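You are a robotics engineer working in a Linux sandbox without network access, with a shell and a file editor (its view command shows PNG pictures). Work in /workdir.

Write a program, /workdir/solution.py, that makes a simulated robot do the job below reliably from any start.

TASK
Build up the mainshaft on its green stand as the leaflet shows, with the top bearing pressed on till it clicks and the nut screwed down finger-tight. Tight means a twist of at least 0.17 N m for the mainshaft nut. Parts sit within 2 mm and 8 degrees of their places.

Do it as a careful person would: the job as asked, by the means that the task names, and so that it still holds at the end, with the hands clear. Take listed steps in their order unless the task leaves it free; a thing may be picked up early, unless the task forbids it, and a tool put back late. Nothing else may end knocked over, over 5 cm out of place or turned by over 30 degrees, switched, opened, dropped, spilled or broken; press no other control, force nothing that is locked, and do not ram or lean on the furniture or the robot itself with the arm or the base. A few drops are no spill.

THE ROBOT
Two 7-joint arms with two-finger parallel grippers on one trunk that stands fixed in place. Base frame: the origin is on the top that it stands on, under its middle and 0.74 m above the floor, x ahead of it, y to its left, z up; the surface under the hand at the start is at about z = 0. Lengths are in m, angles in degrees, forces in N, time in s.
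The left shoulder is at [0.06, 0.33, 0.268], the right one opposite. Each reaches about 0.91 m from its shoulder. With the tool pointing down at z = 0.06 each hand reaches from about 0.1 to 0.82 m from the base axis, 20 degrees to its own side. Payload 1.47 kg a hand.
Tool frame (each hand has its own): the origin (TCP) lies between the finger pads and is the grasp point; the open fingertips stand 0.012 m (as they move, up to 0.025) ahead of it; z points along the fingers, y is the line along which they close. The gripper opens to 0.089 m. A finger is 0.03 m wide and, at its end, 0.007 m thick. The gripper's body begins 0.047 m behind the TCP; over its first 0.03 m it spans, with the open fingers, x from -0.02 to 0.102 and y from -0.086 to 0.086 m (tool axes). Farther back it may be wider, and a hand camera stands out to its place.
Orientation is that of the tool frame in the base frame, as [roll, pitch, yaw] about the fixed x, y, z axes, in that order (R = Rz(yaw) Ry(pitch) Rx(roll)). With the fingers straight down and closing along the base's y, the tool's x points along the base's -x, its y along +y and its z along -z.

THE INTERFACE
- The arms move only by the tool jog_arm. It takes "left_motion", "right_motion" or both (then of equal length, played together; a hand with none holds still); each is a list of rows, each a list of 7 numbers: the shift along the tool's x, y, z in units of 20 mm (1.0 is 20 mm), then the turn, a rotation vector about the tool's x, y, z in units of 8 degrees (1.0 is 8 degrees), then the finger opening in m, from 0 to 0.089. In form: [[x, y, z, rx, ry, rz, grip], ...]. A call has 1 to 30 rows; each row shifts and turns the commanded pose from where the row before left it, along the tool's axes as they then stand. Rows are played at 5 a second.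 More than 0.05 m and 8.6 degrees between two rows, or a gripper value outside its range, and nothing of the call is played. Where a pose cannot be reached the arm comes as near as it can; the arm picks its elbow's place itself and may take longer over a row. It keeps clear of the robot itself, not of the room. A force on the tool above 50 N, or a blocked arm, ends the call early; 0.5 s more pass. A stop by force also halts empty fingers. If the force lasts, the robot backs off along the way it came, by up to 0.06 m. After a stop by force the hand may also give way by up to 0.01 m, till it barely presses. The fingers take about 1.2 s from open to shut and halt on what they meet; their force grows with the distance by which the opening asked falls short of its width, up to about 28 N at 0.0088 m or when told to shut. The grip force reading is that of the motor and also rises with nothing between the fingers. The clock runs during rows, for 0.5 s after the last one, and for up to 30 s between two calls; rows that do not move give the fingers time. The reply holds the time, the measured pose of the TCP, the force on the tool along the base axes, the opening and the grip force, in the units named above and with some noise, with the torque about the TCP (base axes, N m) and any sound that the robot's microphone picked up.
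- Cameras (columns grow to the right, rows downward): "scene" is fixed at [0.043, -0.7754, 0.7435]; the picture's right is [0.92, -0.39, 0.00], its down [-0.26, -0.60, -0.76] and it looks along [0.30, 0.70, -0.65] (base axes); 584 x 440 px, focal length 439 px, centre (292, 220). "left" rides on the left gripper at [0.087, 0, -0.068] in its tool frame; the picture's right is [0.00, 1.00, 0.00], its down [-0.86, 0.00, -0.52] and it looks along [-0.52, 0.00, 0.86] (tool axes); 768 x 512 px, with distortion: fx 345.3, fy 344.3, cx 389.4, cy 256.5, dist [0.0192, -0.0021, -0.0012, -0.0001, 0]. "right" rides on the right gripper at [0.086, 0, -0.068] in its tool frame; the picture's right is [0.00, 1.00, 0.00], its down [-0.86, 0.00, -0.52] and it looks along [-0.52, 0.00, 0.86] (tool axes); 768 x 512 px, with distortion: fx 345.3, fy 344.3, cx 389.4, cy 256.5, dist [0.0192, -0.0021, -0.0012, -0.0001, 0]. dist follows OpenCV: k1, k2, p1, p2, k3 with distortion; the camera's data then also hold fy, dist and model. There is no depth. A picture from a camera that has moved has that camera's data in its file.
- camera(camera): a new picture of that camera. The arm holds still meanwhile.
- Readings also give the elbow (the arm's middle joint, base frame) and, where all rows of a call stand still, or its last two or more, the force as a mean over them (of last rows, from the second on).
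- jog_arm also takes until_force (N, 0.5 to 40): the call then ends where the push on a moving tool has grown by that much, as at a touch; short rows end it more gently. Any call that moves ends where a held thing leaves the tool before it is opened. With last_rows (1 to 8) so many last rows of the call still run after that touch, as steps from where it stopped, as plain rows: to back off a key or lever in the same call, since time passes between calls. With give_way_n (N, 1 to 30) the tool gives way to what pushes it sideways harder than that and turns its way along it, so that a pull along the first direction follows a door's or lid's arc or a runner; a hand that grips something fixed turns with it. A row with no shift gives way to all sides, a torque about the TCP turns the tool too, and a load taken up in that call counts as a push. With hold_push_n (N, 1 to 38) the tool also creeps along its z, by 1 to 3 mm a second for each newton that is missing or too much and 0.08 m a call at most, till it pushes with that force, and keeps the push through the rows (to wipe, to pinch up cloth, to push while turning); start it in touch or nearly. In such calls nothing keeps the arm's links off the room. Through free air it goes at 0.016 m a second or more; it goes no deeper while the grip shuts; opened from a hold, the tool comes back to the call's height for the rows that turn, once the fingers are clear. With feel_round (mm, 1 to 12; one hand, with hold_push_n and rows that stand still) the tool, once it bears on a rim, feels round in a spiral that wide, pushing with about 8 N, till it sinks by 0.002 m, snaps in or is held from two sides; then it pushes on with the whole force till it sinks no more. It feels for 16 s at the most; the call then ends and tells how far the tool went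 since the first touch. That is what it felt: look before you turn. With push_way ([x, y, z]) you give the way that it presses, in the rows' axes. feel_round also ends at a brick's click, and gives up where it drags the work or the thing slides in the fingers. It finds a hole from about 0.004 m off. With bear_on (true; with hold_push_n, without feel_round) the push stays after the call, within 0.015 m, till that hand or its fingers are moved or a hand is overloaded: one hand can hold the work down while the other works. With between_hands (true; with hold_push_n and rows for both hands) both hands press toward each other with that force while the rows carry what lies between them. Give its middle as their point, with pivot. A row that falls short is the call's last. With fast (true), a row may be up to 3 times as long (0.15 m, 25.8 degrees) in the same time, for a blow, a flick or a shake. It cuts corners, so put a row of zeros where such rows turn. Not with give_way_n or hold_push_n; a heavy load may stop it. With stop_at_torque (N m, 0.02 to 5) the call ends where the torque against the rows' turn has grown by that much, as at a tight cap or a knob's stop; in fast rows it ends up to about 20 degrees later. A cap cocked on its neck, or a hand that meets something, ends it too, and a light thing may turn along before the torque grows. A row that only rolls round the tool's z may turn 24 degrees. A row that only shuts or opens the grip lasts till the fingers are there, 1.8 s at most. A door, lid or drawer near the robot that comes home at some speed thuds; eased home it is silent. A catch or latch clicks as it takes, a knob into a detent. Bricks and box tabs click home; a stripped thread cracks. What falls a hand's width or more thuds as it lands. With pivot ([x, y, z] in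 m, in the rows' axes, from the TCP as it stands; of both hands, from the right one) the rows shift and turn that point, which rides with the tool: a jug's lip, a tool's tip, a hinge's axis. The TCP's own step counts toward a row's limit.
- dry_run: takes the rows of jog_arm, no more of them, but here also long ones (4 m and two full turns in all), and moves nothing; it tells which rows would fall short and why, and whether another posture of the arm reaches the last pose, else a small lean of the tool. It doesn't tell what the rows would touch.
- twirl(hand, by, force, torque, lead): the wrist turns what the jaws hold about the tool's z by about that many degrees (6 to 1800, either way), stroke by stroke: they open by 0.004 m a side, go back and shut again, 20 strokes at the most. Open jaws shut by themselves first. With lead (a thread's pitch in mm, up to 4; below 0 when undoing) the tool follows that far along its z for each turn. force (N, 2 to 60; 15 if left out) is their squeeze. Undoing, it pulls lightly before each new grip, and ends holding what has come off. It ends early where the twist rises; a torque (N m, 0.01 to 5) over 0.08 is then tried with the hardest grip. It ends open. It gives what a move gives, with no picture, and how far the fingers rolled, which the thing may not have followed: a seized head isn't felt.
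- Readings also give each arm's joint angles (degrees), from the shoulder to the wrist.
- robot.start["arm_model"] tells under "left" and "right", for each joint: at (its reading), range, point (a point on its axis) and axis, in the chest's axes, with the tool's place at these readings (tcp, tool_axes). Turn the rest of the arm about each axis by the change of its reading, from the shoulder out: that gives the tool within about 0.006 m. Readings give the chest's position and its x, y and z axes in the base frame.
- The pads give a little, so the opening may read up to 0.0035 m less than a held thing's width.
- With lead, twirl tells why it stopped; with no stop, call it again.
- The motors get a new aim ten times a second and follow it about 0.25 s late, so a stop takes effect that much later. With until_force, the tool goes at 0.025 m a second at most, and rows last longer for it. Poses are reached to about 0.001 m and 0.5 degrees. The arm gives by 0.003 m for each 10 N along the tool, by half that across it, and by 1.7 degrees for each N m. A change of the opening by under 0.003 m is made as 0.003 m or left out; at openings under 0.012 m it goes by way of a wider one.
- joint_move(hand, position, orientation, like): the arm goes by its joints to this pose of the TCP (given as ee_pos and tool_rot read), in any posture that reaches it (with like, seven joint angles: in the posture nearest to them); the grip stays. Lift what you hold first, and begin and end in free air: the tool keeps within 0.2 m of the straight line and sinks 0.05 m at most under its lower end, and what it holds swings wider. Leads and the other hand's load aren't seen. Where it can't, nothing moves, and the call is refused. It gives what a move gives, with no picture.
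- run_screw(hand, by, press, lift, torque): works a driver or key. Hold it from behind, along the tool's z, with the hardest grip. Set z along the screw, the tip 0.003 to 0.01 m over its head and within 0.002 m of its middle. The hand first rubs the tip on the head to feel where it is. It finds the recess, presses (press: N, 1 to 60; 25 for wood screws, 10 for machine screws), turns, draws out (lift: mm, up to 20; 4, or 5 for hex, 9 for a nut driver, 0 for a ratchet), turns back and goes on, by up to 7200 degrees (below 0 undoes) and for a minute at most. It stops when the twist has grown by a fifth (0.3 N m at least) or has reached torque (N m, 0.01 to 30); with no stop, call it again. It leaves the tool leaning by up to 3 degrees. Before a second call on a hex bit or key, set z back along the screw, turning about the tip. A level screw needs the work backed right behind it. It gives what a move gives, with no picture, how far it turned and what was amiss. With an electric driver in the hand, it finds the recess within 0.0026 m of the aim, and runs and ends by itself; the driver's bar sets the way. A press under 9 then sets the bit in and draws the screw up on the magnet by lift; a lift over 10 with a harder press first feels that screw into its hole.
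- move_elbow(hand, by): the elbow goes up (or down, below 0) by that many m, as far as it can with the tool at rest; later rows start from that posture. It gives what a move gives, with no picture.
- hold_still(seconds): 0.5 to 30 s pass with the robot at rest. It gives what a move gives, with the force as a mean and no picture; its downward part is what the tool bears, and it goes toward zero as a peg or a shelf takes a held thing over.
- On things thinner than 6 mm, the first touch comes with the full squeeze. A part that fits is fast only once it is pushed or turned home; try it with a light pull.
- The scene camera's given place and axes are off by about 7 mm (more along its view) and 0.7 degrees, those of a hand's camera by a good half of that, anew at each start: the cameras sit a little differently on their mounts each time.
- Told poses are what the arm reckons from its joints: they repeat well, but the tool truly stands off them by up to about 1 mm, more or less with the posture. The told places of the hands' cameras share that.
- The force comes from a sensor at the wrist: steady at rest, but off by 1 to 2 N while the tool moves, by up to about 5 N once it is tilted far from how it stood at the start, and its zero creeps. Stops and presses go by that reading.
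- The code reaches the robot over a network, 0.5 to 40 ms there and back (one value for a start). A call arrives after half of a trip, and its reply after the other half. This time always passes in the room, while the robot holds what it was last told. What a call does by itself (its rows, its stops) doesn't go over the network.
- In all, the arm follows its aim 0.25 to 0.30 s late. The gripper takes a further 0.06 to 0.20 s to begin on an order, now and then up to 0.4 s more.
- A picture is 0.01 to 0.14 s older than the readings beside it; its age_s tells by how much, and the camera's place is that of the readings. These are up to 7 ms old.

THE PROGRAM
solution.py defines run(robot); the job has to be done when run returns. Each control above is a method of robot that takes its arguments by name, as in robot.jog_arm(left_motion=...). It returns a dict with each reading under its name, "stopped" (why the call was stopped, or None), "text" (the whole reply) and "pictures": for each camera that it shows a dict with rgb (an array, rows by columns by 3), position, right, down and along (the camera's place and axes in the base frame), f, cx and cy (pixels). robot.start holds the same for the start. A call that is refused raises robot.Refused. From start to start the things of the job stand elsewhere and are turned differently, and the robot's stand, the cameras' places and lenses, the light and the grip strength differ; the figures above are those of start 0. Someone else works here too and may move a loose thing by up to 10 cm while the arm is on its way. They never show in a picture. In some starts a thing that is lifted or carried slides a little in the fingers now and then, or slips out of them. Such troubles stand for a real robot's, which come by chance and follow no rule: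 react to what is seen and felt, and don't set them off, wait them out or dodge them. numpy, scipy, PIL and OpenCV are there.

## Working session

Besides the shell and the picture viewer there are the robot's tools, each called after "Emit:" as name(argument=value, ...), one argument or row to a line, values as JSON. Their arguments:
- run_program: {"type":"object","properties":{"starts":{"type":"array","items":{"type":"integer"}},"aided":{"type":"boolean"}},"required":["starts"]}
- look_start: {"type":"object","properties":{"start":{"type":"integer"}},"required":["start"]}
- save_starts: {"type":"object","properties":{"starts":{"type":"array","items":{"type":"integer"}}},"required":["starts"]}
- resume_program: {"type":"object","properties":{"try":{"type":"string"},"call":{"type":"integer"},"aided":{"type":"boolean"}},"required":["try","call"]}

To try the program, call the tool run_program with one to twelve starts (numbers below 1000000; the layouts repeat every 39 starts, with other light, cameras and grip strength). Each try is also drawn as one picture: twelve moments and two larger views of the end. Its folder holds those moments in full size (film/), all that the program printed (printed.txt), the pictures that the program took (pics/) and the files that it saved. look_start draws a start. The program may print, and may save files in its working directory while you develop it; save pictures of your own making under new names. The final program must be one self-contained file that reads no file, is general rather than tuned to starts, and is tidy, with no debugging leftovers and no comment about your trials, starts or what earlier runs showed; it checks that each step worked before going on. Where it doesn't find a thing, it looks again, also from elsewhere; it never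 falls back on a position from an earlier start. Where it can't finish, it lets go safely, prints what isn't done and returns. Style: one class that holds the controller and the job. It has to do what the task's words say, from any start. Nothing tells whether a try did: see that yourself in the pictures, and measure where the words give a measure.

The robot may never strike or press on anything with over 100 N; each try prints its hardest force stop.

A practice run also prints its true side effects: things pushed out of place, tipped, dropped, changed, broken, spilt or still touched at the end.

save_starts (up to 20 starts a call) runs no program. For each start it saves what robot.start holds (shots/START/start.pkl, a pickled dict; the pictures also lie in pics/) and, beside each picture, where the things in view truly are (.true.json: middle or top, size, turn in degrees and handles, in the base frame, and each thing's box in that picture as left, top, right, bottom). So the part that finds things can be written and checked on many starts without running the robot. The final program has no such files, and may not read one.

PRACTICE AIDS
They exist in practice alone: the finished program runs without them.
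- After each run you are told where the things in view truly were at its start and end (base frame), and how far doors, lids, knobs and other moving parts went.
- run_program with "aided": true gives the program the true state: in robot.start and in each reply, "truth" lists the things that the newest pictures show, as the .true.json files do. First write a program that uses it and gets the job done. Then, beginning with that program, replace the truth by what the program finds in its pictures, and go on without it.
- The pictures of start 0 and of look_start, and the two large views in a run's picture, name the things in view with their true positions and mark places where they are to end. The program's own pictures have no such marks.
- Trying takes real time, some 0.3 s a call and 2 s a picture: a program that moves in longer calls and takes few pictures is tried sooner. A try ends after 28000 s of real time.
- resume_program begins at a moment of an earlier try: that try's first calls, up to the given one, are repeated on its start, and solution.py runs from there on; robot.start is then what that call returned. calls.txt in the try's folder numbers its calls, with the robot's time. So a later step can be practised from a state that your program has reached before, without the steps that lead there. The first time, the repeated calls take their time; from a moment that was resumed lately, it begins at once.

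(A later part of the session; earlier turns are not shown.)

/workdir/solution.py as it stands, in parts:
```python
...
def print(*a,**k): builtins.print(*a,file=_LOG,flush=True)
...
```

```bash
cd /workdir; python dev/mk.py final; awk 'length>120{print FILENAME": "FNR": "length}' solution.py; grep -n -i -E "debug|dbg|report|peek|\.raw" solution.py; python -m pyflakes solution.py 2>&1 | head; python - <<'E'
import ast,re
s=open('/workdir/solution.py').read(); t=ast.parse(s)
names=[n.name for n in ast.walk(t) if isinstance(n,ast.FunctionDef)]+[x.id for n in t.body if isinstance(n,ast.Assign) for g in n.targets for x in ast.walk(g) if isinstance(x,ast.Name)]
print([n for n in names if len(re.findall(r'\b'+n+r'\b',s))<2])
for f in ast.walk(t):
    if isinstance(f,ast.FunctionDef):
        st={n.id for n in ast.walk(f) if isinstance(n,ast.Name) and isinstance(n.ctx,ast.Store)}|{a.arg for a in f.args.args}; ld={n.id for n in ast.walk(f) if isinstance(n,ast.Name) and isinstance(n.ctx,ast.Load)}
        if st-ld-{'_','self','cls'}: print(f.name,st-ld)
at=set(re.findall(r'self\.(\w+) =',s)); print([a for a in at if len(re.findall(r'self\.'+a+r'\b',s))<2])
E
cat src/c1_views.py src/c2_calib.py | grep -v "# DEBUG"
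```

```text
1858 lines
python3.13: No module named pyflakes
['__init__']
roundness {'view'}
[]
    # ------------------------------------------------------------------ pictures

    def blockers(self, hand, q):
        """Middles and radii of the balls that can hide the bench from this hand's camera."""
        fixed = [(x, y, z, radius * 1.05) for x, y, radius, top in (*self.body_posts(), *self.stand_posts())
                 if radius < 0.1 for z in np.arange(0, top - 0.6 * radius, radius)]
        fixed += [(-0.005 - 0.22 * rise, 0, 0.1 + rise, 0.027) for rise in np.arange(0, 0.4, 0.03)]
        middles, radii = [np.tile(np.array(fixed)[:, :3], (len(q), 1, 1))], [np.array(fixed)[:, 3]]
        for name, arm in self.arms.items():
            points, about, tcp, axes = self.chain(name, q if name == hand else np.tile(self.joints(name), (len(q), 1)))
            links, links_r = self.link_balls(name, points, about, NEAR_BALLS + ELBOW_BALLS + FAR_BALLS)
            fist, fist_r = self.hand_balls(name, tcp, axes, arm.opening)
            kept = (np.linalg.norm(fist[0] - tcp[0] - axes[0] @ LENS, axis=1) > 0.05) | (name != hand)
            middles += [links, fist[:, kept]]
            radii += [links_r, np.maximum(fist_r[kept], 0.004 + fist_r[kept] * 0.9)]
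        return np.concatenate(middles, axis=1), np.concatenate(radii)

    @staticmethod
    def hidden(eye, points, middles, radii):
        """Which of the points lie behind a ball, as seen from the eye."""
        rays, offsets = points - eye, middles - eye
        length = np.linalg.norm(rays, axis=-1, keepdims=True)
        along = (rays / length) @ offsets.T
        return ((along > 0) & (along < length) & ((offsets ** 2).sum(axis=1) - along ** 2 < radii ** 2)).any(axis=-1)

    def shoot(self, camera):
        """A new picture with its camera's data as they are told."""
        shot = self.robot.camera(camera=camera)["pictures"][camera]
        eye, axes = np.array(shot["position"]), np.array([shot["right"], shot["down"], shot["along"]])
        return Record(hand=camera, rgb=np.asarray(shot["rgb"]), eye=eye, axes=axes, told=(eye, axes), blockers=NOTHING,
                      focal=np.array([shot["f"], shot.get("fy", shot["f"])]), centre=np.array([shot["cx"], shot["cy"]]),
                      dist=np.array(shot.get("dist", np.zeros(5))))

    def picture(self, hand):
        """A new picture of a hand's camera, with the camera's true place and with what hides the bench."""
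        view, (middles, radii) = self.shoot(hand), self.blockers(hand, self.joints(hand)[None])
        view.posture, view.blockers = self.joints(hand), (middles[0], radii)
        view.eye, view.axes = self.mounted(view, self.arms[hand].mount)
        return view

    @staticmethod
    def mounted(view, mount):
        """The camera's place and axes, set right by the shift and turn of its mount."""
        eye, axes = view.told
        return eye + mount[:3] @ axes, Rotation.from_rotvec(mount[3:]).as_matrix() @ axes

    @staticmethod
    def project(view, points):
        """Pixels at which the points show."""
        local = (points - view.eye) @ view.axes.T
        depth = np.maximum(local[..., 2], 1e-3)
        x, y = np.clip(local[..., 0] / depth, -2, 2), np.clip(local[..., 1] / depth, -2, 2)
        k1, k2, p1, p2, k3 = view.dist
        square = x * x + y * y
        scale = 1 + square * (k1 + square * (k2 + square * k3))
        return view.centre + view.focal * np.stack([x * scale + 2 * p1 * x * y + p2 * (square + 2 * x * x),
                                                    y * scale + 2 * p2 * x * y + p1 * (square + 2 * y * y)], axis=-1)

    @staticmethod
    def rays(view, pixels):
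        """Unit rays through these pixels, in the camera's axes."""
        matrix = np.array([[view.focal[0], 0, view.centre[0]], [0, view.focal[1], view.centre[1]], [0, 0, 1]])
        flat = cv2.undistortPoints(np.reshape(pixels, (-1, 1, 2)).astype(float), matrix, view.dist)[:, 0]
        return np.c_[flat, np.ones(len(flat))] / np.sqrt(1 + (flat ** 2).sum(axis=1, keepdims=True))

    @staticmethod
    def sample(image, pixels):
        """The image's values at these pixels."""
        count = pixels.size // 2
        padded = np.zeros((count // 256 + 1, 256, 2), np.float32)
        padded.reshape(-1, 2)[:count] = pixels.reshape(-1, 2)
        values = cv2.remap(image, padded, None, cv2.INTER_LINEAR, borderMode=cv2.BORDER_REPLICATE)
        return values.reshape(-1, *image.shape[2:])[:count].reshape(*pixels.shape[:-1], *image.shape[2:])

    def shows(self, view, points):
        """Which of the points are in the picture, with nothing of the robot or the stand before them."""
        pixels = self.project(view, points)
        inside = ((pixels > 3) & (pixels < np.array(view.rgb.shape[1::-1]) - 4)).all(axis=-1)
        return inside & ~self.hidden(view.eye, points, *view.blockers)

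    @staticmethod
    def grid(low, high, step, height):
        """Points of a level grid; rows run along x, columns along y."""
        x, y = np.meshgrid(np.arange(low[0], high[0], step), np.arange(low[1], high[1], step), indexing="ij")
        return np.stack([x, y, np.full(x.shape, float(height))], axis=-1)

    def from_above(self, view, image, points):
        """The image as it lies on a level grid, and where the grid is in sight."""
        coarse = self.shows(view, points[::4, ::4]).astype(np.uint8)
        seen = cv2.erode(coarse, np.ones((2, 2), np.uint8), anchor=(0, 0)).repeat(4, axis=0).repeat(4, axis=1)
        return self.sample(image, self.project(view, points)), seen[:len(points), :points.shape[1]] > 0

    def look_over(self, hand, cells, height, most, enough=0.04):
        """Takes the pictures that together show these points of the bench best; returns them."""
        arm, views = self.arms[hand], []
        spots = self.grid(cells.min(axis=0) - 0.1, cells.max(axis=0) + 0.11, 0.1, height).reshape(-1, 3)
        spots[:, :2] += self.random.uniform(-0.03, 0.03, (len(spots), 2))
        spots = spots[(np.linalg.norm((spots - arm.point[0])[:, :2], axis=1) < 0.55) & (spots[:, 0] > 0)]
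        if not len(spots):
            return views
        bearings = np.degrees(np.arctan2(*(spots - arm.point[0])[:, 1::-1].T))
        axes = np.array([self.down(bearing + yaw, pitch) for bearing in bearings
                         for yaw, pitch in ((180, -25), (180, 0), (90, -20), (-90, -20), (30, -25), (-30, -25))])
        q, _ = self.postures(hand, spots.repeat(6, axis=0) - axes @ LENS, axes)
        q = q[(np.abs(q[:, [3, 4, 6]]) < (165, 60, 165)).all(axis=1)]
        if len(q):
            q = q[self.clearance(hand, q, floor=0.06) > 0.035]
        if not len(q):
            return views
        (middles, radii), (_, _, places, axes) = self.blockers(hand, q), self.chain(hand, q)
        worth = np.zeros((len(q), len(cells)))
        for i, eye in enumerate(places + axes @ LENS):
            local = (cells - eye) @ axes[i] @ GAZE.T
            inside = (np.abs(local[:, :2]) < local[:, 2:] * (1.0, 0.64)).all(axis=1)
            worth[i] = inside * ~self.hidden(eye, cells, middles[i], radii + 0.004) * self.unit(eye - cells)[:, 2] ** 4
        need = np.ones(len(cells))
        while len(views) < most and (worth @ need).max() > enough * len(cells) ** 0.5 * 10:
            best = np.argmax(worth @ need / (1 + np.abs(q - self.joints(hand)).max(axis=1) / 800))
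            if self.travel(hand, q[best]):
                views.append(self.picture(hand))
                need *= 1 - 0.85 * worth[best]
            worth[best] = 0
        return views

    # ------------------------------------------------------ the stand and the shaft

    def green_plate(self, view):
        """The place in a picture that is most like the stand's green square, and how like it is."""
        points = self.grid((0.05, -0.65), (0.48, 0.4), 0.002, 0.01)
        rgb, seen = self.from_above(view, cv2.GaussianBlur(view.rgb.astype(np.float32), (0, 0), 1.2), points)
        seen[[0, -1]] = seen[:, [0, -1]] = False
        red, green, blue = np.moveaxis(rgb + 6, -1, 0)
        mask = ((green > 1.12 * red) & (green > 1.03 * blue)).astype(np.float32)
        inside, outside = mask * seen, np.maximum(mask, ~seen).astype(np.float32)

        def band(image, small, large):
            sums = [cv2.boxFilter(image, -1, (side, side), normalize=False, borderType=cv2.BORDER_REPLICATE)
                    for side in (small, large)]
            return (sums[1] - sums[0]) / (large ** 2 - small ** 2)

        likeness = band(inside, 29, 49) - 2 * band(outside, 53, 63)
        best = np.unravel_index(np.argmax(likeness), likeness.shape)
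        return points[best][:2], likeness[best]

    def find_stand(self):
        """Looks for the stand from more and more places, till several pictures agree on where it is."""
        from_afar, seen = self.green_plate(self.shoot("scene")), []

        def support(place):
            return (sum(max(likeness - 0.3, 0) for other, likeness in seen + [from_afar]
                        if np.linalg.norm(other - place) < 0.04)
                    - 0.3 * sum(np.linalg.norm(other[:2] - place) < 0.04 for _, other in self.refuted))

        for attempt in range(5):
            for hand in ("right", "left"):
                middle = np.array([0.27, -self.arms[hand].side * (0.12, 0.33)[attempt % 2]])
                cells = self.grid(middle - 0.12, middle + 0.13, 0.04, 0).reshape(-1, 3)
                seen += map(self.green_plate, self.look_over(hand, cells, 0.42, 1 + attempt // 2, 0))
                place, likeness = max(seen, key=lambda pair: support(pair[0]) + 0.1 * pair[1], default=(None, 0))
                if likeness > 0.6 - 0.05 * attempt and support(place) > 0.7 - 0.1 * attempt:
                    self.stand = place
                    return
        raise RuntimeError("the green stand was not found")

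    def circle_shaft(self, hand):
        """Pictures of the shaft from all sides, for which only the wrist turns."""
        arm = self.arms[hand]
        arm.shaft = self.stand
        plans = self.shaft_plans(hand, Record(centre=np.zeros(3), axis=-UP), 0.16)
        arm.watch, views = plans[0].hover if len(plans) > 10 else None, []
        for wrist in np.arange(-150, 151, 60) if arm.watch is not None else ():
            if self.travel(hand, np.r_[arm.watch[:6], wrist]):
                views.append(self.picture(hand))
        return views

    def bench_grid(self, step, height):
        """A level grid over the part of the bench on which the parts may lie."""
        x, y = self.stand
        return self.grid((-0.06, y - 0.52), (x + 0.35, y + 0.54), step, height)

    def bench_grey(self, views):
        """The colour that the grey bench has in these pictures."""
        points = self.bench_grid(0.01, 0).reshape(-1, 3)
        colours = np.vstack([self.sample(view.rgb, self.project(view, points))[self.shows(view, points)]
                             for view in views]) + 8.0
        warmth = colours[:, 0] / colours[:, 2]
        return np.median(colours[warmth < np.percentile(warmth, 45)], axis=0)

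    def tint(self, view, colours):
        """Colours beside the bench's: the logarithms of red and of blue over green, and of the brightness."""
        mix = np.array([[1, 0, 1 / 3], [-1, -1, 1 / 3], [0, 1, 1 / 3]])
        return np.log((colours + 8.0) / self.arms[view.hand].grey) @ mix

    def common_marks(self, views):
        """Marks on the bench that show in two pictures: both indices, and the pixels in each."""
        points, flats, marks = self.bench_grid(0.001, 0.004), [], []
        for view in views:
            flat, seen = self.from_above(view, np.log(view.rgb.mean(axis=2, dtype=np.float32) + 12), points)
            fine = cv2.GaussianBlur(flat, (0, 0), 1.2) - cv2.GaussianBlur(flat, (0, 0), 6)
            seen &= self.unit(view.eye - points)[..., 2] > 0.6
            flats.append(((128 + 127 * np.tanh(fine / 0.15)).astype(np.uint8),
                          cv2.erode(seen.astype(np.uint8), np.ones((25, 25), np.uint8), borderValue=0)))
        for i, j in zip(*np.triu_indices(len(views), 1)):
            (a, in_a), (b, in_b) = flats[i], flats[j]
            here = cv2.goodFeaturesToTrack(a, 150, 0.002, 14, mask=in_a & in_b, blockSize=9)
            if here is None:
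                continue
            there = cv2.calcOpticalFlowPyrLK(a, b, here, None, winSize=(21, 21), maxLevel=2)[0]
            window = np.mgrid[-9:10:2, -9:10:2].reshape(2, -1).T
            patches = [self.sample(image.astype(np.float32), at + window) for image, at in ((a, here), (b, there))]
            alike = np.prod([self.unit(p - p.mean(axis=1, keepdims=True)) for p in patches], axis=0).sum(axis=1)
            good = (alike > 0.85) & (np.linalg.norm(there - here, axis=2)[:, 0] < 25)
            pixels = [self.project(views[k], points[0, 0] + 0.001 * np.c_[at[good, 0, ::-1], np.zeros(good.sum())])
                      for k, at in ((i, here), (j, there))]
            marks += [(i, j, *pair) for pair in np.hstack(pixels)]
        return np.array(marks).reshape(-1, 6)

    def calibrate(self, hand, views, exact):
        """Finds how the camera sits on its mount: the rays to a mark must meet, most of them on the bench.

        The first views, as many as exact tells, differ by a turn of the wrist alone and count most.
        """
        marks = self.common_marks(views)
        index = marks[:, :2].astype(int).T
        local = [self.rays(views[0], marks[:, 2:4]), self.rays(views[0], marks[:, 4:6])]
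        weight = np.where((index < exact).all(axis=0), 1 / 0.0002, 1 / 0.0008)

        def meeting(mount):
            eyes, axes = map(np.array, zip(*(self.mounted(view, mount) for view in views)))
            a, b = (np.einsum("ni,nij->nj", rays, axes[k]) for rays, k in zip(local, index))
            across, base = np.cross(a, b), eyes[index[1]] - eyes[index[0]]
            length = (np.cross(base, b) * across).sum(axis=1) / (across * across).sum(axis=1)
            gap = (base * self.unit(across)).sum(axis=1)
            return gap, eyes[index[0], 2] + length * a[:, 2], np.linalg.norm(across, axis=1)

        def errors(mount, level):
            gap, height, spread = meeting(mount)
            return np.r_[gap * weight, level * (height - ground) * spread / 0.0008, mount / MOUNT_DOUBT]

        mount, ground = np.zeros(6), 0.0
        mount = least_squares(errors, mount, args=(0,), loss="soft_l1", x_scale=0.001).x
        heights = meeting(mount)[1]
        counts = ndimage.gaussian_filter1d(np.histogram(heights, np.arange(-0.02, 0.0301, 0.0005))[0].astype(float), 2)
        level = -0.01975 + 0.0005 * np.argmax(np.sqrt(counts[:-18] * counts[18:]))
        ground = BOARD * (heights > level + BOARD / 2)
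        on_ground = np.abs(heights - level - ground) < 0.003
        mount = least_squares(errors, mount, args=(on_ground,), loss="soft_l1", x_scale=0.001).x
        mount = least_squares(errors, mount, args=(on_ground,), loss="cauchy", x_scale=0.001).x
        self.arms[hand].mount, self.arms[hand].grey = mount, self.bench_grey(views)
        for view in views:
            view.eye, view.axes = self.mounted(view, mount)
```

```bash
cd /workdir; cp solution.py dev/final_v2.py; rm -rf dev/src_v2; cp -r src dev/src_v2; md5sum solution.py; ls runs | sed 's/.*start//' | sort -n | uniq | awk '$1>=195 && $1<1000' | tr '\n' ' '
```

```text
207a5dd2557ef9d502ed2830f68a50ff  solution.py
```

Emit:
run_program(
  starts=[198,202,205,211,213,217,218,220,224,227,229,232],
)

```text
start 198: the program ran to its end; ended at 1229 s after 822 calls; force stops 0; side effects: none; picture: runs/059_start198/film.png
truly, at the start (base frame, m): copper thrust ring middle [0.258, -0.208, 0.019], turned -91.0 degrees; needle bearing middle [0.377, 0.007, 0.022], turned 47.0 degrees; red-ringed gear middle [0.34, -0.107, 0.021], turned 159.0 degrees; brass synchro ring middle [0.24, 0.02, 0.02], turned -57.0 degrees; synchro hub middle [0.354, -0.396, 0.018], turned 139.0 degrees; grooved shift sleeve middle [0.14, -0.14, 0.012], turned 134.0 degrees; brass synchro ring middle [0.342, -0.294, 0.02], turned -25.0 degrees; needle bearing middle [0.411, -0.133, 0.013], turned 11.0 degrees; blue-ringed gear middle [0.206, -0.313, 0.019], turned 46.0 degrees; yellow-ringed gear middle [0.095, 0.014, 0.009], turned 79.0 degrees; distance sleeve middle [0.427, 0.18, 0.015], turned 130.0 degrees; green-ringed gear middle [0.428, -0.069, 0.008], turned -51.0 degrees; black lock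 washer middle [0.325, 0.19, 0.019], turned 53.0 degrees; mainshaft bearing middle [0.121, -0.428, 0.007], turned 13.0 degrees; mainshaft nut middle [0.118, -0.051, 0.007], turned -132.0 degrees; mainshaft leaflet middle [0.611, -0.117, 0.133], turned -92.0 degrees
truly, at the end (base frame, m): red-ringed gear middle [0.28, -0.101, 0.071], turned -137.0 degrees; brass synchro ring middle [0.279, -0.101, 0.105], turned -86.0 degrees; grooved shift sleeve middle [0.28, -0.1, 0.093], turned 179.0 degrees; blue-ringed gear middle [0.28, -0.1, 0.115], turned 54.0 degrees; yellow-ringed gear middle [0.28, -0.1, 0.137], turned 90.0 degrees; distance sleeve middle [0.281, -0.1, 0.151], turned 100.0 degrees; green-ringed gear middle [0.28, -0.1, 0.165], turned -29.0 degrees; black lock washer middle [0.279, -0.1, 0.189], turned 52.0 degrees; mainshaft bearing middle [0.28, -0.1, 0.18], turned 114.0 degrees; mainshaft nut middle [0.28, -0.1, 0.197], turned -114.0 degrees; flange nut middle [0.29, 0.536, 0.082], turned -90.0 degrees; pump cover middle [0.29, 0.48, 0.069], turned -90.0 degrees; brass wear plate middle [0.29, 0.48, 0.055], turned -90.0 degrees; flange nut middle [0.29, 0.424, 0.082], turned -90.0 degrees
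The grip on the needle bearing did not hold.
Mishap: the needle bearing is not where it was seen.
The mainshaft is built up, with the bearing pressed home and the nut tight.

start 202: the program ran to its end; ended at 1373 s after 897 calls; force stops 0; side effects: none; picture: runs/059_start202/film.png
truly, at the start (base frame, m): copper thrust ring middle [0.192, -0.164, 0.019], turned -91.0 degrees; needle bearing middle [0.311, 0.128, 0.022], turned -25.0 degrees; red-ringed gear middle [0.356, 0.246, 0.022], turned 30.0 degrees; brass synchro ring middle [0.19, 0.07, 0.02], turned -57.0 degrees; synchro hub middle [0.365, -0.208, 0.018], turned 63.0 degrees; grooved shift sleeve middle [0.015, 0.169, 0.012], turned -116.0 degrees; brass synchro ring middle [0.276, -0.25, 0.02], turned -25.0 degrees; needle bearing middle [0.11, -0.164, 0.013], turned 57.0 degrees; blue-ringed gear middle [0.137, -0.455, 0.013], turned -167.0 degrees; yellow-ringed gear middle [0.302, -0.047, 0.013], turned -138.0 degrees; distance sleeve middle [0.093, 0.228, 0.006], turned 111.0 degrees; green-ringed gear middle [0.01, -0.096, 0.008], turned 48.0 degrees; black lock washer middle [0.275, 0.24, 0.019], turned 53.0 degrees; mainshaft bearing middle [0.026, -0.216, 0.007], turned -4.0 degrees; mainshaft nut middle [0.37, -0.092, 0.007], turned -7.0 degrees; mainshaft leaflet middle [0.524, -0.049, 0.133], turned -93.0 degrees
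truly, at the end (base frame, m): red-ringed gear middle [0.23, -0.05, 0.071], turned 44.0 degrees; grooved shift sleeve middle [0.229, -0.05, 0.093], turned -56.0 degrees; blue-ringed gear middle [0.229, -0.049, 0.115], turned -74.0 degrees; yellow-ringed gear middle [0.23, -0.05, 0.137], turned -153.0 degrees; black lock washer middle [0.229, -0.05, 0.189], turned -15.0 degrees; mainshaft bearing middle [0.23, -0.05, 0.18], turned -78.0 degrees; mainshaft nut middle [0.23, -0.05, 0.197], turned 112.0 degrees; pump gear middle [0.21, 0.36, 0.036], turned -90.0 degrees
The brass synchro ring does not sit right and is taken off again.
Mishap: the mainshaft nut slipped out of the fingers.
The mainshaft is built up, with the bearing pressed home and the nut tight.

start 205: the program ran to its end; ended at 1198 s after 816 calls; force stops 0; side effects: none; picture: runs/059_start205/film.png
truly, at the start (base frame, m): copper thrust ring middle [0.24, -0.07, 0.019], turned -90.0 degrees; needle bearing middle [0.452, 0.084, 0.013], turned 115.0 degrees; red-ringed gear middle [0.484, 0.321, 0.019], turned -121.0 degrees; brass synchro ring middle [0.255, 0.177, 0.02], turned -59.0 degrees; synchro hub middle [0.075, -0.216, 0.009], turned -113.0 degrees; grooved shift sleeve middle [0.371, 0.244, 0.021], turned -102.0 degrees; brass synchro ring middle [0.325, -0.155, 0.02], turned -24.0 degrees; needle bearing middle [0.204, -0.317, 0.013], turned 0.0 degrees; blue-ringed gear middle [0.335, -0.046, 0.022], turned 130.0 degrees; yellow-ringed gear middle [0.196, 0.061, 0.009], turned 19.0 degrees; distance sleeve middle [0.177, 0.265, 0.006], turned 76.0 degrees; green-ringed gear middle [0.375, 0.038, 0.008], turned -39.0 degrees; black lock washer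 middle [0.346, 0.343, 0.019], turned 51.0 degrees; mainshaft bearing middle [0.068, -0.122, 0.007], turned 63.0 degrees; mainshaft nut middle [0.282, 0.304, 0.016], turned -34.0 degrees; mainshaft leaflet middle [0.606, 0.043, 0.133], turned -92.0 degrees
truly, at the end (base frame, m): red-ringed gear middle [0.281, 0.05, 0.071], turned 108.0 degrees; brass synchro ring middle [0.279, 0.051, 0.105], turned -69.0 degrees; grooved shift sleeve middle [0.28, 0.05, 0.093], turned -126.0 degrees; blue-ringed gear middle [0.279, 0.051, 0.115], turned 128.0 degrees; yellow-ringed gear middle [0.28, 0.05, 0.137], turned 91.0 degrees; distance sleeve middle [0.28, 0.05, 0.151], turned 36.0 degrees; green-ringed gear middle [0.28, 0.05, 0.165], turned -34.0 degrees; black lock washer middle [0.279, 0.05, 0.189], turned 49.0 degrees; mainshaft bearing middle [0.28, 0.05, 0.18], turned 118.0 degrees; mainshaft nut middle [0.28, 0.05, 0.197], turned -22.0 degrees
Mishap: the blue-ringed gear slipped out of the fingers.
The mainshaft is built up, with the bearing pressed home and the nut tight.

start 211: the program ran to its end; ended at 1198 s after 809 calls; force stops 0; side effects: none; picture: runs/059_start211/film.png
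truly, at the start (base frame, m): copper thrust ring middle [0.24, -0.22, 0.019], turned -90.0 degrees; needle bearing middle [0.412, -0.096, 0.013], turned -38.0 degrees; red-ringed gear middle [0.425, 0.191, 0.022], turned -76.0 degrees; brass synchro ring middle [0.24, 0.02, 0.02], turned -57.0 degrees; synchro hub middle [0.26, -0.439, 0.015], turned -176.0 degrees; grooved shift sleeve middle [0.349, 0.08, 0.021], turned -60.0 degrees; brass synchro ring middle [0.325, -0.305, 0.02], turned -24.0 degrees; needle bearing middle [0.415, -0.355, 0.022], turned 149.0 degrees; blue-ringed gear middle [0.117, -0.209, 0.013], turned -104.0 degrees; yellow-ringed gear middle [0.199, -0.073, 0.009], turned 110.0 degrees; distance sleeve middle [0.441, 0.088, 0.015], turned -1.0 degrees; green-ringed gear middle [0.191, -0.141, 0.008], turned -173.0 degrees; black lock washer middle [0.325, 0.19, 0.019], turned 53.0 degrees; mainshaft bearing middle [0.484, -0.472, 0.007], turned -65.0 degrees; mainshaft nut middle [0.16, 0.219, 0.007], turned 12.0 degrees; left gear board middle [0.325, 0.105, 0.009], turned -90.0 degrees
truly, at the end (base frame, m): red-ringed gear middle [0.281, -0.099, 0.071], turned -102.0 degrees; grooved shift sleeve middle [0.281, -0.1, 0.093], turned -36.0 degrees; brass synchro ring middle [0.281, -0.099, 0.105], turned 17.0 degrees; blue-ringed gear middle [0.281, -0.1, 0.115], turned -164.0 degrees; yellow-ringed gear middle [0.28, -0.1, 0.137], turned 30.0 degrees; distance sleeve middle [0.28, -0.1, 0.151], turned -16.0 degrees; green-ringed gear middle [0.28, -0.1, 0.165], turned 150.0 degrees; black lock washer middle [0.28, -0.1, 0.189], turned 52.0 degrees; mainshaft bearing middle [0.28, -0.1, 0.18], turned 4.0 degrees; mainshaft nut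 middle [0.28, -0.1, 0.197], turned 57.0 degrees; pump cover middle [0.29, 0.48, 0.069], turned -90.0 degrees
The shift sleeve does not sit right and is taken off again.
The mainshaft is built up, with the bearing pressed home and the nut tight.

start 213: the program ran to its end; ended at 1769 s after 1131 calls; force stops 0; side effects: none; picture: runs/059_start213/film.png
truly, at the start (base frame, m): copper thrust ring middle [0.226, -0.217, 0.019], turned -85.0 degrees; needle bearing middle [0.467, 0.042, 0.017], turned -83.0 degrees; red-ringed gear middle [0.027, 0.173, 0.013], turned -129.0 degrees; brass synchro ring middle [0.24, 0.02, 0.02], turned -57.0 degrees; synchro hub middle [0.26, -0.381, 0.018], turned -59.0 degrees; grooved shift sleeve middle [0.238, 0.117, 0.021], turned -168.0 degrees; brass synchro ring middle [0.318, -0.294, 0.02], turned -19.0 degrees; needle bearing middle [0.4, -0.357, 0.022], turned -115.0 degrees; blue-ringed gear middle [0.162, -0.084, 0.013], turned -145.0 degrees; yellow-ringed gear middle [0.426, 0.193, 0.018], turned 163.0 degrees; distance sleeve middle [0.155, 0.038, 0.006], turned 104.0 degrees; green-ringed gear middle [0.284, -0.472, 0.008], turned -150.0 degrees; black lock washer middle [0.325, 0.19, 0.019], turned 53.0 degrees; mainshaft nut middle [0.369, -0.097, 0.007], turned 176.0 degrees; left gear board middle [0.325, 0.105, 0.009], turned -90.0 degrees; pump gear middle [0.26, 0.31, 0.036], turned -90.0 degrees
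truly, at the end (base frame, m): red-ringed gear middle [0.28, -0.101, 0.071], turned -131.0 degrees; brass synchro ring middle [0.28, -0.099, 0.105], turned -82.0 degrees; grooved shift sleeve middle [0.281, -0.1, 0.093], turned -156.0 degrees; blue-ringed gear middle [0.28, -0.099, 0.115], turned 173.0 degrees; yellow-ringed gear middle [0.28, -0.1, 0.137], turned 148.0 degrees; distance sleeve middle [0.281, -0.1, 0.151], turned 119.0 degrees; green-ringed gear middle [0.28, -0.1, 0.165], turned -87.0 degrees; black lock washer middle [0.28, -0.1, 0.189], turned 51.0 degrees; mainshaft bearing middle [0.28, -0.1, 0.18], turned 121.0 degrees; mainshaft nut middle [0.28, -0.1, 0.197], turned 177.0 degrees; pump cover middle [0.29, 0.48, 0.069], turned -90.0 degrees
Mishap: the copper thrust ring slipped out of the fingers.
Mishap: the copper thrust ring slipped out of the fingers.
Mishap: the copper thrust ring slipped out of the fingers.
Mishap: the copper thrust ring is not where it was seen.
Mishap: the red-ringed gear slipped out of the fingers.
The grip on the shift sleeve did not hold.
The grip on the blue-ringed gear did not hold.
The mainshaft is built up, with the bearing pressed home and the nut tight.

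start 217: the program ran to its end; ended at 1118 s after 762 calls; force stops 0; side effects: none; picture: runs/059_start217/film.png
truly, at the start (base frame, m): copper thrust ring middle [0.24, -0.32, 0.019], turned -90.0 degrees; red-ringed gear middle [0.443, -0.092, 0.022], turned 9.0 degrees; brass synchro ring middle [0.242, -0.076, 0.02], turned -57.0 degrees; synchro hub middle [0.436, -0.465, 0.018], turned -28.0 degrees; brass synchro ring middle [0.325, -0.405, 0.02], turned -24.0 degrees; needle bearing middle [0.346, -0.603, 0.013], turned 80.0 degrees; blue-ringed gear middle [0.41, -0.198, 0.013], turned -57.0 degrees; yellow-ringed gear middle [0.166, -0.159, 0.009], turned -84.0 degrees; distance sleeve middle [0.463, 0.071, 0.011], turned 106.0 degrees; green-ringed gear middle [0.317, -0.509, 0.017], turned 16.0 degrees; black lock washer middle [0.327, 0.094, 0.019], turned 53.0 degrees; mainshaft bearing middle [0.232, -0.425, 0.016], turned -130.0 degrees; mainshaft nut middle [0.212, -0.236, 0.007], turned 107.0 degrees; right gear board middle [0.325, -0.405, 0.009], turned -90.0 degrees; left gear board middle [0.327, 0.009, 0.009], turned -90.0 degrees; mainshaft leaflet middle [0.616, -0.166, 0.133], turned -92.0 degrees
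truly, at the end (base frame, m): red-ringed gear middle [0.28, -0.199, 0.071], turned -3.0 degrees; grooved shift sleeve middle [0.28, -0.2, 0.093], turned -39.0 degrees; brass synchro ring middle [0.28, -0.2, 0.105], turned 7.0 degrees; blue-ringed gear middle [0.28, -0.2, 0.115], turned -61.0 degrees; yellow-ringed gear middle [0.28, -0.2, 0.137], turned -90.0 degrees; distance sleeve middle [0.28, -0.2, 0.151], turned -167.0 degrees; green-ringed gear middle [0.28, -0.2, 0.165], turned 92.0 degrees; black lock washer middle [0.28, -0.2, 0.189], turned -77.0 degrees; mainshaft bearing middle [0.28, -0.2, 0.18], turned -83.0 degrees; mainshaft nut middle [0.28, -0.2, 0.197], turned 23.0 degrees; pump cover middle [0.29, 0.38, 0.069], turned -90.0 degrees
The mainshaft is built up, with the bearing pressed home and the nut tight.

start 218: the program ran to its end; ended at 1273 s after 833 calls; force stops 0; side effects: none; picture: runs/059_start218/film.png
truly, at the start (base frame, m): copper thrust ring middle [0.256, -0.164, 0.019], turned -89.0 degrees; needle bearing middle [0.36, 0.12, 0.022], turned 148.0 degrees; red-ringed gear middle [0.416, -0.018, 0.013], turned -113.0 degrees; brass synchro ring middle [0.24, 0.07, 0.02], turned -57.0 degrees; synchro hub middle [0.115, 0.038, 0.009], turned -3.0 degrees; grooved shift sleeve middle [0.044, 0.16, 0.012], turned 107.0 degrees; brass synchro ring middle [0.342, -0.247, 0.02], turned -23.0 degrees; needle bearing middle [0.143, -0.158, 0.013], turned -33.0 degrees; blue-ringed gear middle [0.234, -0.468, 0.013], turned 33.0 degrees; yellow-ringed gear middle [0.258, 0.161, 0.018], turned 150.0 degrees; distance sleeve middle [0.427, 0.24, 0.015], turned 33.0 degrees; green-ringed gear middle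 [0.053, -0.125, 0.008], turned 20.0 degrees; black lock washer middle [0.325, 0.24, 0.019], turned 53.0 degrees; mainshaft bearing middle [0.377, -0.439, 0.007], turned 17.0 degrees; mainshaft nut middle [0.306, 0.074, 0.016], turned -32.0 degrees; mainshaft leaflet middle [0.599, -0.112, 0.133], turned -87.0 degrees
truly, at the end (base frame, m): red-ringed gear middle [0.28, -0.05, 0.071], turned -121.0 degrees; brass synchro ring middle [0.281, -0.051, 0.105], turned -87.0 degrees; grooved shift sleeve middle [0.279, -0.05, 0.093], turned 109.0 degrees; blue-ringed gear middle [0.281, -0.051, 0.115], turned 26.0 degrees; yellow-ringed gear middle [0.28, -0.05, 0.137], turned 151.0 degrees; distance sleeve middle [0.28, -0.05, 0.151], turned 16.0 degrees; green-ringed gear middle [0.28, -0.05, 0.165], turned 29.0 degrees; black lock washer middle [0.28, -0.05, 0.189], turned 37.0 degrees; mainshaft bearing middle [0.28, -0.05, 0.18], turned 68.0 degrees; mainshaft nut middle [0.28, -0.05, 0.197], turned -53.0 degrees
The brass synchro ring does not sit right and is taken off again.
Mishap: the synchro hub slipped out of the fingers.
The mainshaft is built up, with the bearing pressed home and the nut tight.

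start 220: the program ran to its end; ended at 1288 s after 866 calls; force stops 0; side effects: none; picture: runs/059_start220/film.png
truly, at the start (base frame, m): copper thrust ring middle [0.24, -0.12, 0.019], turned -90.0 degrees; needle bearing middle [0.155, 0.072, 0.013], turned -46.0 degrees; red-ringed gear middle [0.43, 0.19, 0.022], turned 38.0 degrees; brass synchro ring middle [0.24, 0.12, 0.02], turned -57.0 degrees; synchro hub middle [0.44, -0.276, 0.018], turned 112.0 degrees; grooved shift sleeve middle [0.409, -0.003, 0.012], turned -62.0 degrees; brass synchro ring middle [0.325, -0.205, 0.02], turned -24.0 degrees; needle bearing middle [0.093, 0.024, 0.013], turned -118.0 degrees; blue-ringed gear middle [0.292, -0.41, 0.013], turned -21.0 degrees; yellow-ringed gear middle [0.18, 0.212, 0.013], turned 97.0 degrees; distance sleeve middle [0.328, 0.231, 0.015], turned -159.0 degrees; green-ringed gear middle [0.21, -0.054, 0.012], turned -165.0 degrees; black lock washer middle [0.325, 0.29, 0.019], turned 53.0 degrees; mainshaft bearing middle [0.125, -0.075, 0.007], turned -24.0 degrees; mainshaft nut middle [0.367, 0.099, 0.016], turned -57.0 degrees
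truly, at the end (base frame, m): red-ringed gear middle [0.281, 0.001, 0.071], turned 10.0 degrees; grooved shift sleeve middle [0.28, 0.001, 0.093], turned 121.0 degrees; brass synchro ring middle [0.28, 0.0, 0.105], turned 8.0 degrees; blue-ringed gear middle [0.28, 0.0, 0.115], turned 76.0 degrees; yellow-ringed gear middle [0.28, 0.0, 0.137], turned 28.0 degrees; distance sleeve middle [0.281, 0.0, 0.151], turned -160.0 degrees; green-ringed gear middle [0.28, 0.0, 0.165], turned -150.0 degrees; black lock washer middle [0.281, 0.0, 0.189], turned 40.0 degrees; mainshaft bearing middle [0.28, 0.0, 0.18], turned -54.0 degrees; mainshaft nut middle [0.28, 0.0, 0.197], turned -42.0 degrees; wooden gear block middle [0.26, 0.41, 0.013], turned -90.0 degrees
The shift sleeve does not sit right and is taken off again.
Mishap: the shift sleeve does not sit well in the fingers.
The shift sleeve does not sit right and is taken off again.
The mainshaft is built up, with the bearing pressed home and the nut tight.

start 224: the program ran to its end; ended at 1389 s after 920 calls; force stops 0; side effects: none; picture: runs/059_start224/film.png
truly, at the start (base frame, m): copper thrust ring middle [0.147, -0.063, 0.019], turned -91.0 degrees; needle bearing middle [0.063, 0.205, 0.013], turned -70.0 degrees; red-ringed gear middle [0.433, 0.382, 0.022], turned -61.0 degrees; brass synchro ring middle [0.24, 0.22, 0.02], turned -57.0 degrees; synchro hub middle [0.197, -0.252, 0.018], turned 155.0 degrees; grooved shift sleeve middle [0.431, 0.046, 0.012], turned 132.0 degrees; brass synchro ring middle [0.23, -0.149, 0.02], turned -25.0 degrees; needle bearing middle [0.353, 0.054, 0.013], turned 154.0 degrees; blue-ringed gear middle [0.308, -0.239, 0.022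], turned 178.0 degrees; yellow-ringed gear middle [0.391, 0.255, 0.018], turned -122.0 degrees; distance sleeve middle [0.196, 0.401, 0.014], turned 139.0 degrees; green-ringed gear middle [0.462, 0.139, 0.008], turned 82.0 degrees; black lock washer middle [0.325, 0.39, 0.019], turned 53.0 degrees; mainshaft bearing middle [0.156, 0.031, 0.007], turned 106.0 degrees; mainshaft nut middle [0.166, 0.153, 0.007], turned -151.0 degrees; flange nut middle [0.29, 0.736, 0.082], turned -90.0 degrees
truly, at the end (base frame, m): red-ringed gear middle [0.281, 0.099, 0.071], turned -73.0 degrees; brass synchro ring middle [0.279, 0.101, 0.105], turned -86.0 degrees; grooved shift sleeve middle [0.281, 0.1, 0.093], turned 108.0 degrees; blue-ringed gear middle [0.279, 0.101, 0.115], turned -133.0 degrees; yellow-ringed gear middle [0.28, 0.1, 0.137], turned -148.0 degrees; distance sleeve middle [0.281, 0.1, 0.151], turned -145.0 degrees; green-ringed gear middle [0.28, 0.1, 0.165], turned 152.0 degrees; black lock washer middle [0.281, 0.1, 0.189], turned 0.0 degrees; mainshaft bearing middle [0.28, 0.1, 0.18], turned 110.0 degrees; mainshaft nut middle [0.28, 0.1, 0.197], turned -103.0 degrees; pump gear middle [0.26, 0.51, 0.036], turned -90.0 degrees; wooden gear block middle [0.26, 0.51, 0.013], turned -90.0 degrees
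Mishap: the synchro hub slipped out of the fingers.
The shift sleeve does not sit right and is taken off again.
The mainshaft is built up, with the bearing pressed home and the nut tight.

start 227: the program ran to its end; ended at 1790 s after 1198 calls; force stops 0; side effects: none; picture: runs/059_start227/film.png
truly, at the start (base frame, m): copper thrust ring middle [0.248, -0.107, 0.019], turned -89.0 degrees; needle bearing middle [0.429, 0.285, 0.022], turned -124.0 degrees; red-ringed gear middle [0.34, 0.085, 0.022], turned 16.0 degrees; brass synchro ring middle [0.24, 0.12, 0.02], turned -57.0 degrees; synchro hub middle [0.436, -0.211, 0.018], turned -153.0 degrees; brass synchro ring middle [0.335, -0.191, 0.02], turned -23.0 degrees; needle bearing middle [0.161, -0.264, 0.013], turned 51.0 degrees; blue-ringed gear middle [0.366, 0.003, 0.013], turned 163.0 degrees; yellow-ringed gear middle [0.115, -0.011, 0.009], turned -60.0 degrees; distance sleeve middle [0.207, 0.298, 0.015], turned 99.0 degrees; green-ringed gear middle [0.128, -0.09, 0.008], turned 112.0 degrees; black lock washer middle [0.325, 0.29, 0.019], turned 53.0 degrees; mainshaft bearing middle [0.428, -0.079, 0.016], turned -152.0 degrees; mainshaft nut middle [0.187, -0.004, 0.007], turned 149.0 degrees; right gear board middle [0.335, -0.191, 0.009], turned -89.0 degrees; mainshaft leaflet middle [0.594, 0.013, 0.133], turned -94.0 degrees
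truly, at the end (base frame, m): red-ringed gear middle [0.28, 0.001, 0.071], turned 27.0 degrees; grooved shift sleeve middle [0.279, 0.0, 0.093], turned -39.0 degrees; brass synchro ring middle [0.28, 0.001, 0.105], turned 9.0 degrees; blue-ringed gear middle [0.28, 0.001, 0.115], turned 149.0 degrees; yellow-ringed gear middle [0.28, 0.0, 0.137], turned -30.0 degrees; distance sleeve middle [0.28, 0.0, 0.151], turned 53.0 degrees; green-ringed gear middle [0.28, 0.0, 0.165], turned 147.0 degrees; black lock washer middle [0.28, 0.0, 0.189], turned -23.0 degrees; mainshaft bearing middle [0.28, 0.0, 0.18], turned -124.0 degrees; mainshaft nut middle [0.28, 0.0, 0.197], turned 157.0 degrees; pump gear middle [0.26, 0.41, 0.036], turned -90.0 degrees; wooden gear block middle [0.26, 0.41, 0.013], turned -90.0 degrees
The brass synchro ring does not sit right and is taken off again.
The shift sleeve does not sit right and is taken off again.
The shift sleeve does not sit right and is taken off again.
The shift sleeve does not sit right and is taken off again.
The shift sleeve does not sit right and is taken off again.
The shift sleeve does not sit right and is taken off again.
The shift sleeve does not sit right and is taken off again.
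Mishap: the shift sleeve does not go onto its seat.
The shift sleeve does not sit right and is taken off again.
The mainshaft is built up, with the bearing pressed home and the nut tight.

start 229: the program ran to its end; ended at 1080 s after 739 calls; force stops 0; side effects: none; picture: runs/059_start229/film.png
truly, at the start (base frame, m): copper thrust ring middle [0.264, -0.536, 0.019], turned -93.0 degrees; needle bearing middle [0.316, -0.317, 0.022], turned 75.0 degrees; red-ringed gear middle [0.41, -0.377, 0.013], turned 156.0 degrees; brass synchro ring middle [0.24, -0.28, 0.02], turned -57.0 degrees; synchro hub middle [0.173, -0.457, 0.009], turned -177.0 degrees; grooved shift sleeve middle [0.256, -0.153, 0.021], turned 87.0 degrees; brass synchro ring middle [0.345, -0.626, 0.02], turned -27.0 degrees; needle bearing middle [0.227, -0.636, 0.022], turned 86.0 degrees; blue-ringed gear middle [0.437, -0.705, 0.022], turned -164.0 degrees; yellow-ringed gear middle [0.082, -0.093, 0.009], turned 22.0 degrees; distance sleeve middle [0.458, -0.186, 0.012], turned 133.0 degrees; green-ringed gear middle [0.454, -0.458, 0.008], turned -127.0 degrees; black lock washer middle [0.325, -0.11, 0.019], turned 53.0 degrees; mainshaft bearing middle [0.052, -0.626, 0.007], turned -19.0 degrees; mainshaft nut middle [0.372, -0.277, 0.016], turned -169.0 degrees; flange nut middle [0.29, 0.124, 0.082], turned -90.0 degrees
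truly, at the end (base frame, m): needle bearing middle [0.28, -0.4, 0.115], turned 38.0 degrees; red-ringed gear middle [0.28, -0.401, 0.071], turned 130.0 degrees; brass synchro ring middle [0.28, -0.401, 0.081], turned -96.0 degrees; grooved shift sleeve middle [0.279, -0.4, 0.093], turned 23.0 degrees; brass synchro ring middle [0.28, -0.4, 0.105], turned -6.0 degrees; blue-ringed gear middle [0.28, -0.4, 0.115], turned -142.0 degrees; yellow-ringed gear middle [0.28, -0.4, 0.137], turned 31.0 degrees; distance sleeve middle [0.28, -0.4, 0.151], turned 145.0 degrees; green-ringed gear middle [0.28, -0.4, 0.165], turned -31.0 degrees; black lock washer middle [0.28, -0.4, 0.189], turned 18.0 degrees; mainshaft bearing middle [0.28, -0.4, 0.18], turned 50.0 degrees; mainshaft nut middle [0.28, -0.4, 0.197], turned 169.0 degrees; pump cover middle [0.29, 0.18, 0.069], turned -90.0 degrees; brass wear plate middle [0.29, 0.18, 0.055], turned -90.0 degrees; flange nut middle [0.29, 0.124, 0.082], turned -90.0 degrees; right gear board middle [0.345, -0.626, 0.009], turned -93.0 degrees
Mishap: the red-ringed gear is not where it was seen.
The mainshaft is built up, with the bearing pressed home and the nut tight.

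start 232: the program ran to its end; ended at 1136 s after 822 calls; force stops 0; side effects: none; picture: runs/059_start232/film.png
truly, at the start (base frame, m): copper thrust ring middle [0.24, -0.22, 0.019], turned -90.0 degrees; needle bearing middle [0.383, -0.129, 0.013], turned 148.0 degrees; red-ringed gear middle [0.241, 0.119, 0.022], turned -110.0 degrees; brass synchro ring middle [0.24, 0.02, 0.02], turned -57.0 degrees; synchro hub middle [0.112, -0.079, 0.009], turned -176.0 degrees; grooved shift sleeve middle [0.359, 0.053, 0.021], turned 28.0 degrees; brass synchro ring middle [0.325, -0.305, 0.02], turned -24.0 degrees; needle bearing middle [0.18, -0.125, 0.013], turned -38.0 degrees; blue-ringed gear middle [0.149, -0.478, 0.013], turned -142.0 degrees; yellow-ringed gear middle [0.08, 0.069, 0.009], turned 108.0 degrees; distance sleeve middle [0.41, 0.214, 0.015], turned -81.0 degrees; green-ringed gear middle [0.372, -0.465, 0.008], turned 159.0 degrees; black lock washer middle [0.325, 0.19, 0.019], turned 53.0 degrees; mainshaft bearing middle [0.388, -0.379, 0.016], turned -96.0 degrees; mainshaft nut middle [0.382, -0.052, 0.007], turned -161.0 degrees; left gear board middle [0.325, 0.105, 0.009], turned -90.0 degrees
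truly, at the end (base frame, m): red-ringed gear middle [0.279, -0.1, 0.071], turned -127.0 degrees; brass synchro ring middle [0.281, -0.1, 0.105], turned -87.0 degrees; grooved shift sleeve middle [0.279, -0.1, 0.093], turned 16.0 degrees; blue-ringed gear middle [0.28, -0.1, 0.115], turned -61.0 degrees; yellow-ringed gear middle [0.28, -0.1, 0.137], turned 91.0 degrees; distance sleeve middle [0.28, -0.1, 0.151], turned -86.0 degrees; green-ringed gear middle [0.28, -0.1, 0.165], turned -90.0 degrees; black lock washer middle [0.28, -0.1, 0.189], turned 51.0 degrees; mainshaft bearing middle [0.28, -0.1, 0.18], turned -42.0 degrees; mainshaft nut middle [0.28, -0.1, 0.197], turned -161.0 degrees; flange nut middle [0.29, 0.536, 0.082], turned -90.0 degrees; pump cover middle [0.29, 0.48, 0.069], turned -90.0 degrees; brass wear plate middle [0.29, 0.48, 0.055], turned -90.0 degrees; flange nut middle [0.29, 0.424, 0.082], turned -90.0 degrees
The mainshaft is built up, with the bearing pressed home and the nut tight.
```

```bash
cd /workdir; grep -c "does not sit right" runs/04[12]_*/printed.txt | grep -v ":0" | tr '\n' ' '; echo; cat runs/04[12]_*/printed.txt | sort | uniq -c | sort -rn; echo; grep -h -E "does not sit right" runs/05[1235]_*/log.txt | sort | uniq -c; ls runs/059_start227 runs/059_start227/pics | head -30; ls runs/059_start227/pics | wc -l
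```

```text
runs/041_start161/printed.txt:1 runs/041_start164/printed.txt:2 runs/041_start167/printed.txt:2 runs/041_start171/printed.txt:1 runs/041_start173/printed.txt:1 runs/041_start175/printed.txt:3 runs/041_start179/printed.txt:1 runs/042_start181/printed.txt:2 runs/042_start184/printed.txt:2 runs/042_start187/printed.txt:2 runs/042_start188/printed.txt:1 runs/042_start189/printed.txt:4 runs/042_start191/printed.txt:2 runs/042_start192/printed.txt:2 
     22 The mainshaft is built up, with the bearing pressed home and the nut tight.
     13 The shift sleeve does not sit right and is taken off again.
      5 The needle bearing does not sit right and is taken off again.
      5 The lock washer does not sit right and is taken off again.
      4 Mishap: the mainshaft nut is not where it was seen.
      4 Mishap: no way was found to the mainshaft nut.
      3 The grip on the shift sleeve did not hold.
      3 The grip on the mainshaft nut did not hold.
      3 The brass synchro ring does not sit right and is taken off again.
      3 Mishap: the shift sleeve is not where it was seen.
      3 Mishap: the lock washer is not where it was seen.
      2 The grip on the distance sleeve did not hold.
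      2 Mishap: the needle bearing is not where it was seen.
      2 Mishap: no way was found to the lock washer.
      1 The grip on the synchro hub did not hold.
      1 The grip on the needle bearing did not hold.
      1 The grip on the copper thrust ring did not hold.
      1 Not done: mainshaft nut.
      1 Not done: lock washer, mainshaft nut.
      1 Mishap: the synchro hub is not where it was seen.
      1 Mishap: the shift sleeve slipped out of the fingers.
      1 Mishap: the needle bearing slipped out of the fingers.
      1 Mishap: the mainshaft nut slipped out of the fingers.
      1 Mishap: the lock washer was not found.
      1 Mishap: the lock washer slipped out of the fingers.
      1 Mishap: the copper thrust ring slipped out of the fingers.
      1 Mishap: the blue-ringed gear is not where it was seen.

      1 The blue-ringed gear does not sit right and is taken off again.
      6 The brass synchro ring does not sit right and is taken off again.
      3 The mainshaft bearing does not sit right and is taken off again.
     13 The shift sleeve does not sit right and is taken off again.
runs/059_start227:
calls.txt
film
film.png
pics
printed.txt
solution.py

runs/059_start227/pics:
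000_left.json
000_left.png
000_right.json
000_right.png
000_scene.json
000_scene.png
001_scene.json
001_scene.png
003_right.json
003_right.png
008_left.json
008_left.png
010_left.json
010_left.png
013_left.json
013_left.png
015_left.json
015_left.png
017_left.json
017_left.png
020_left.json
338
```

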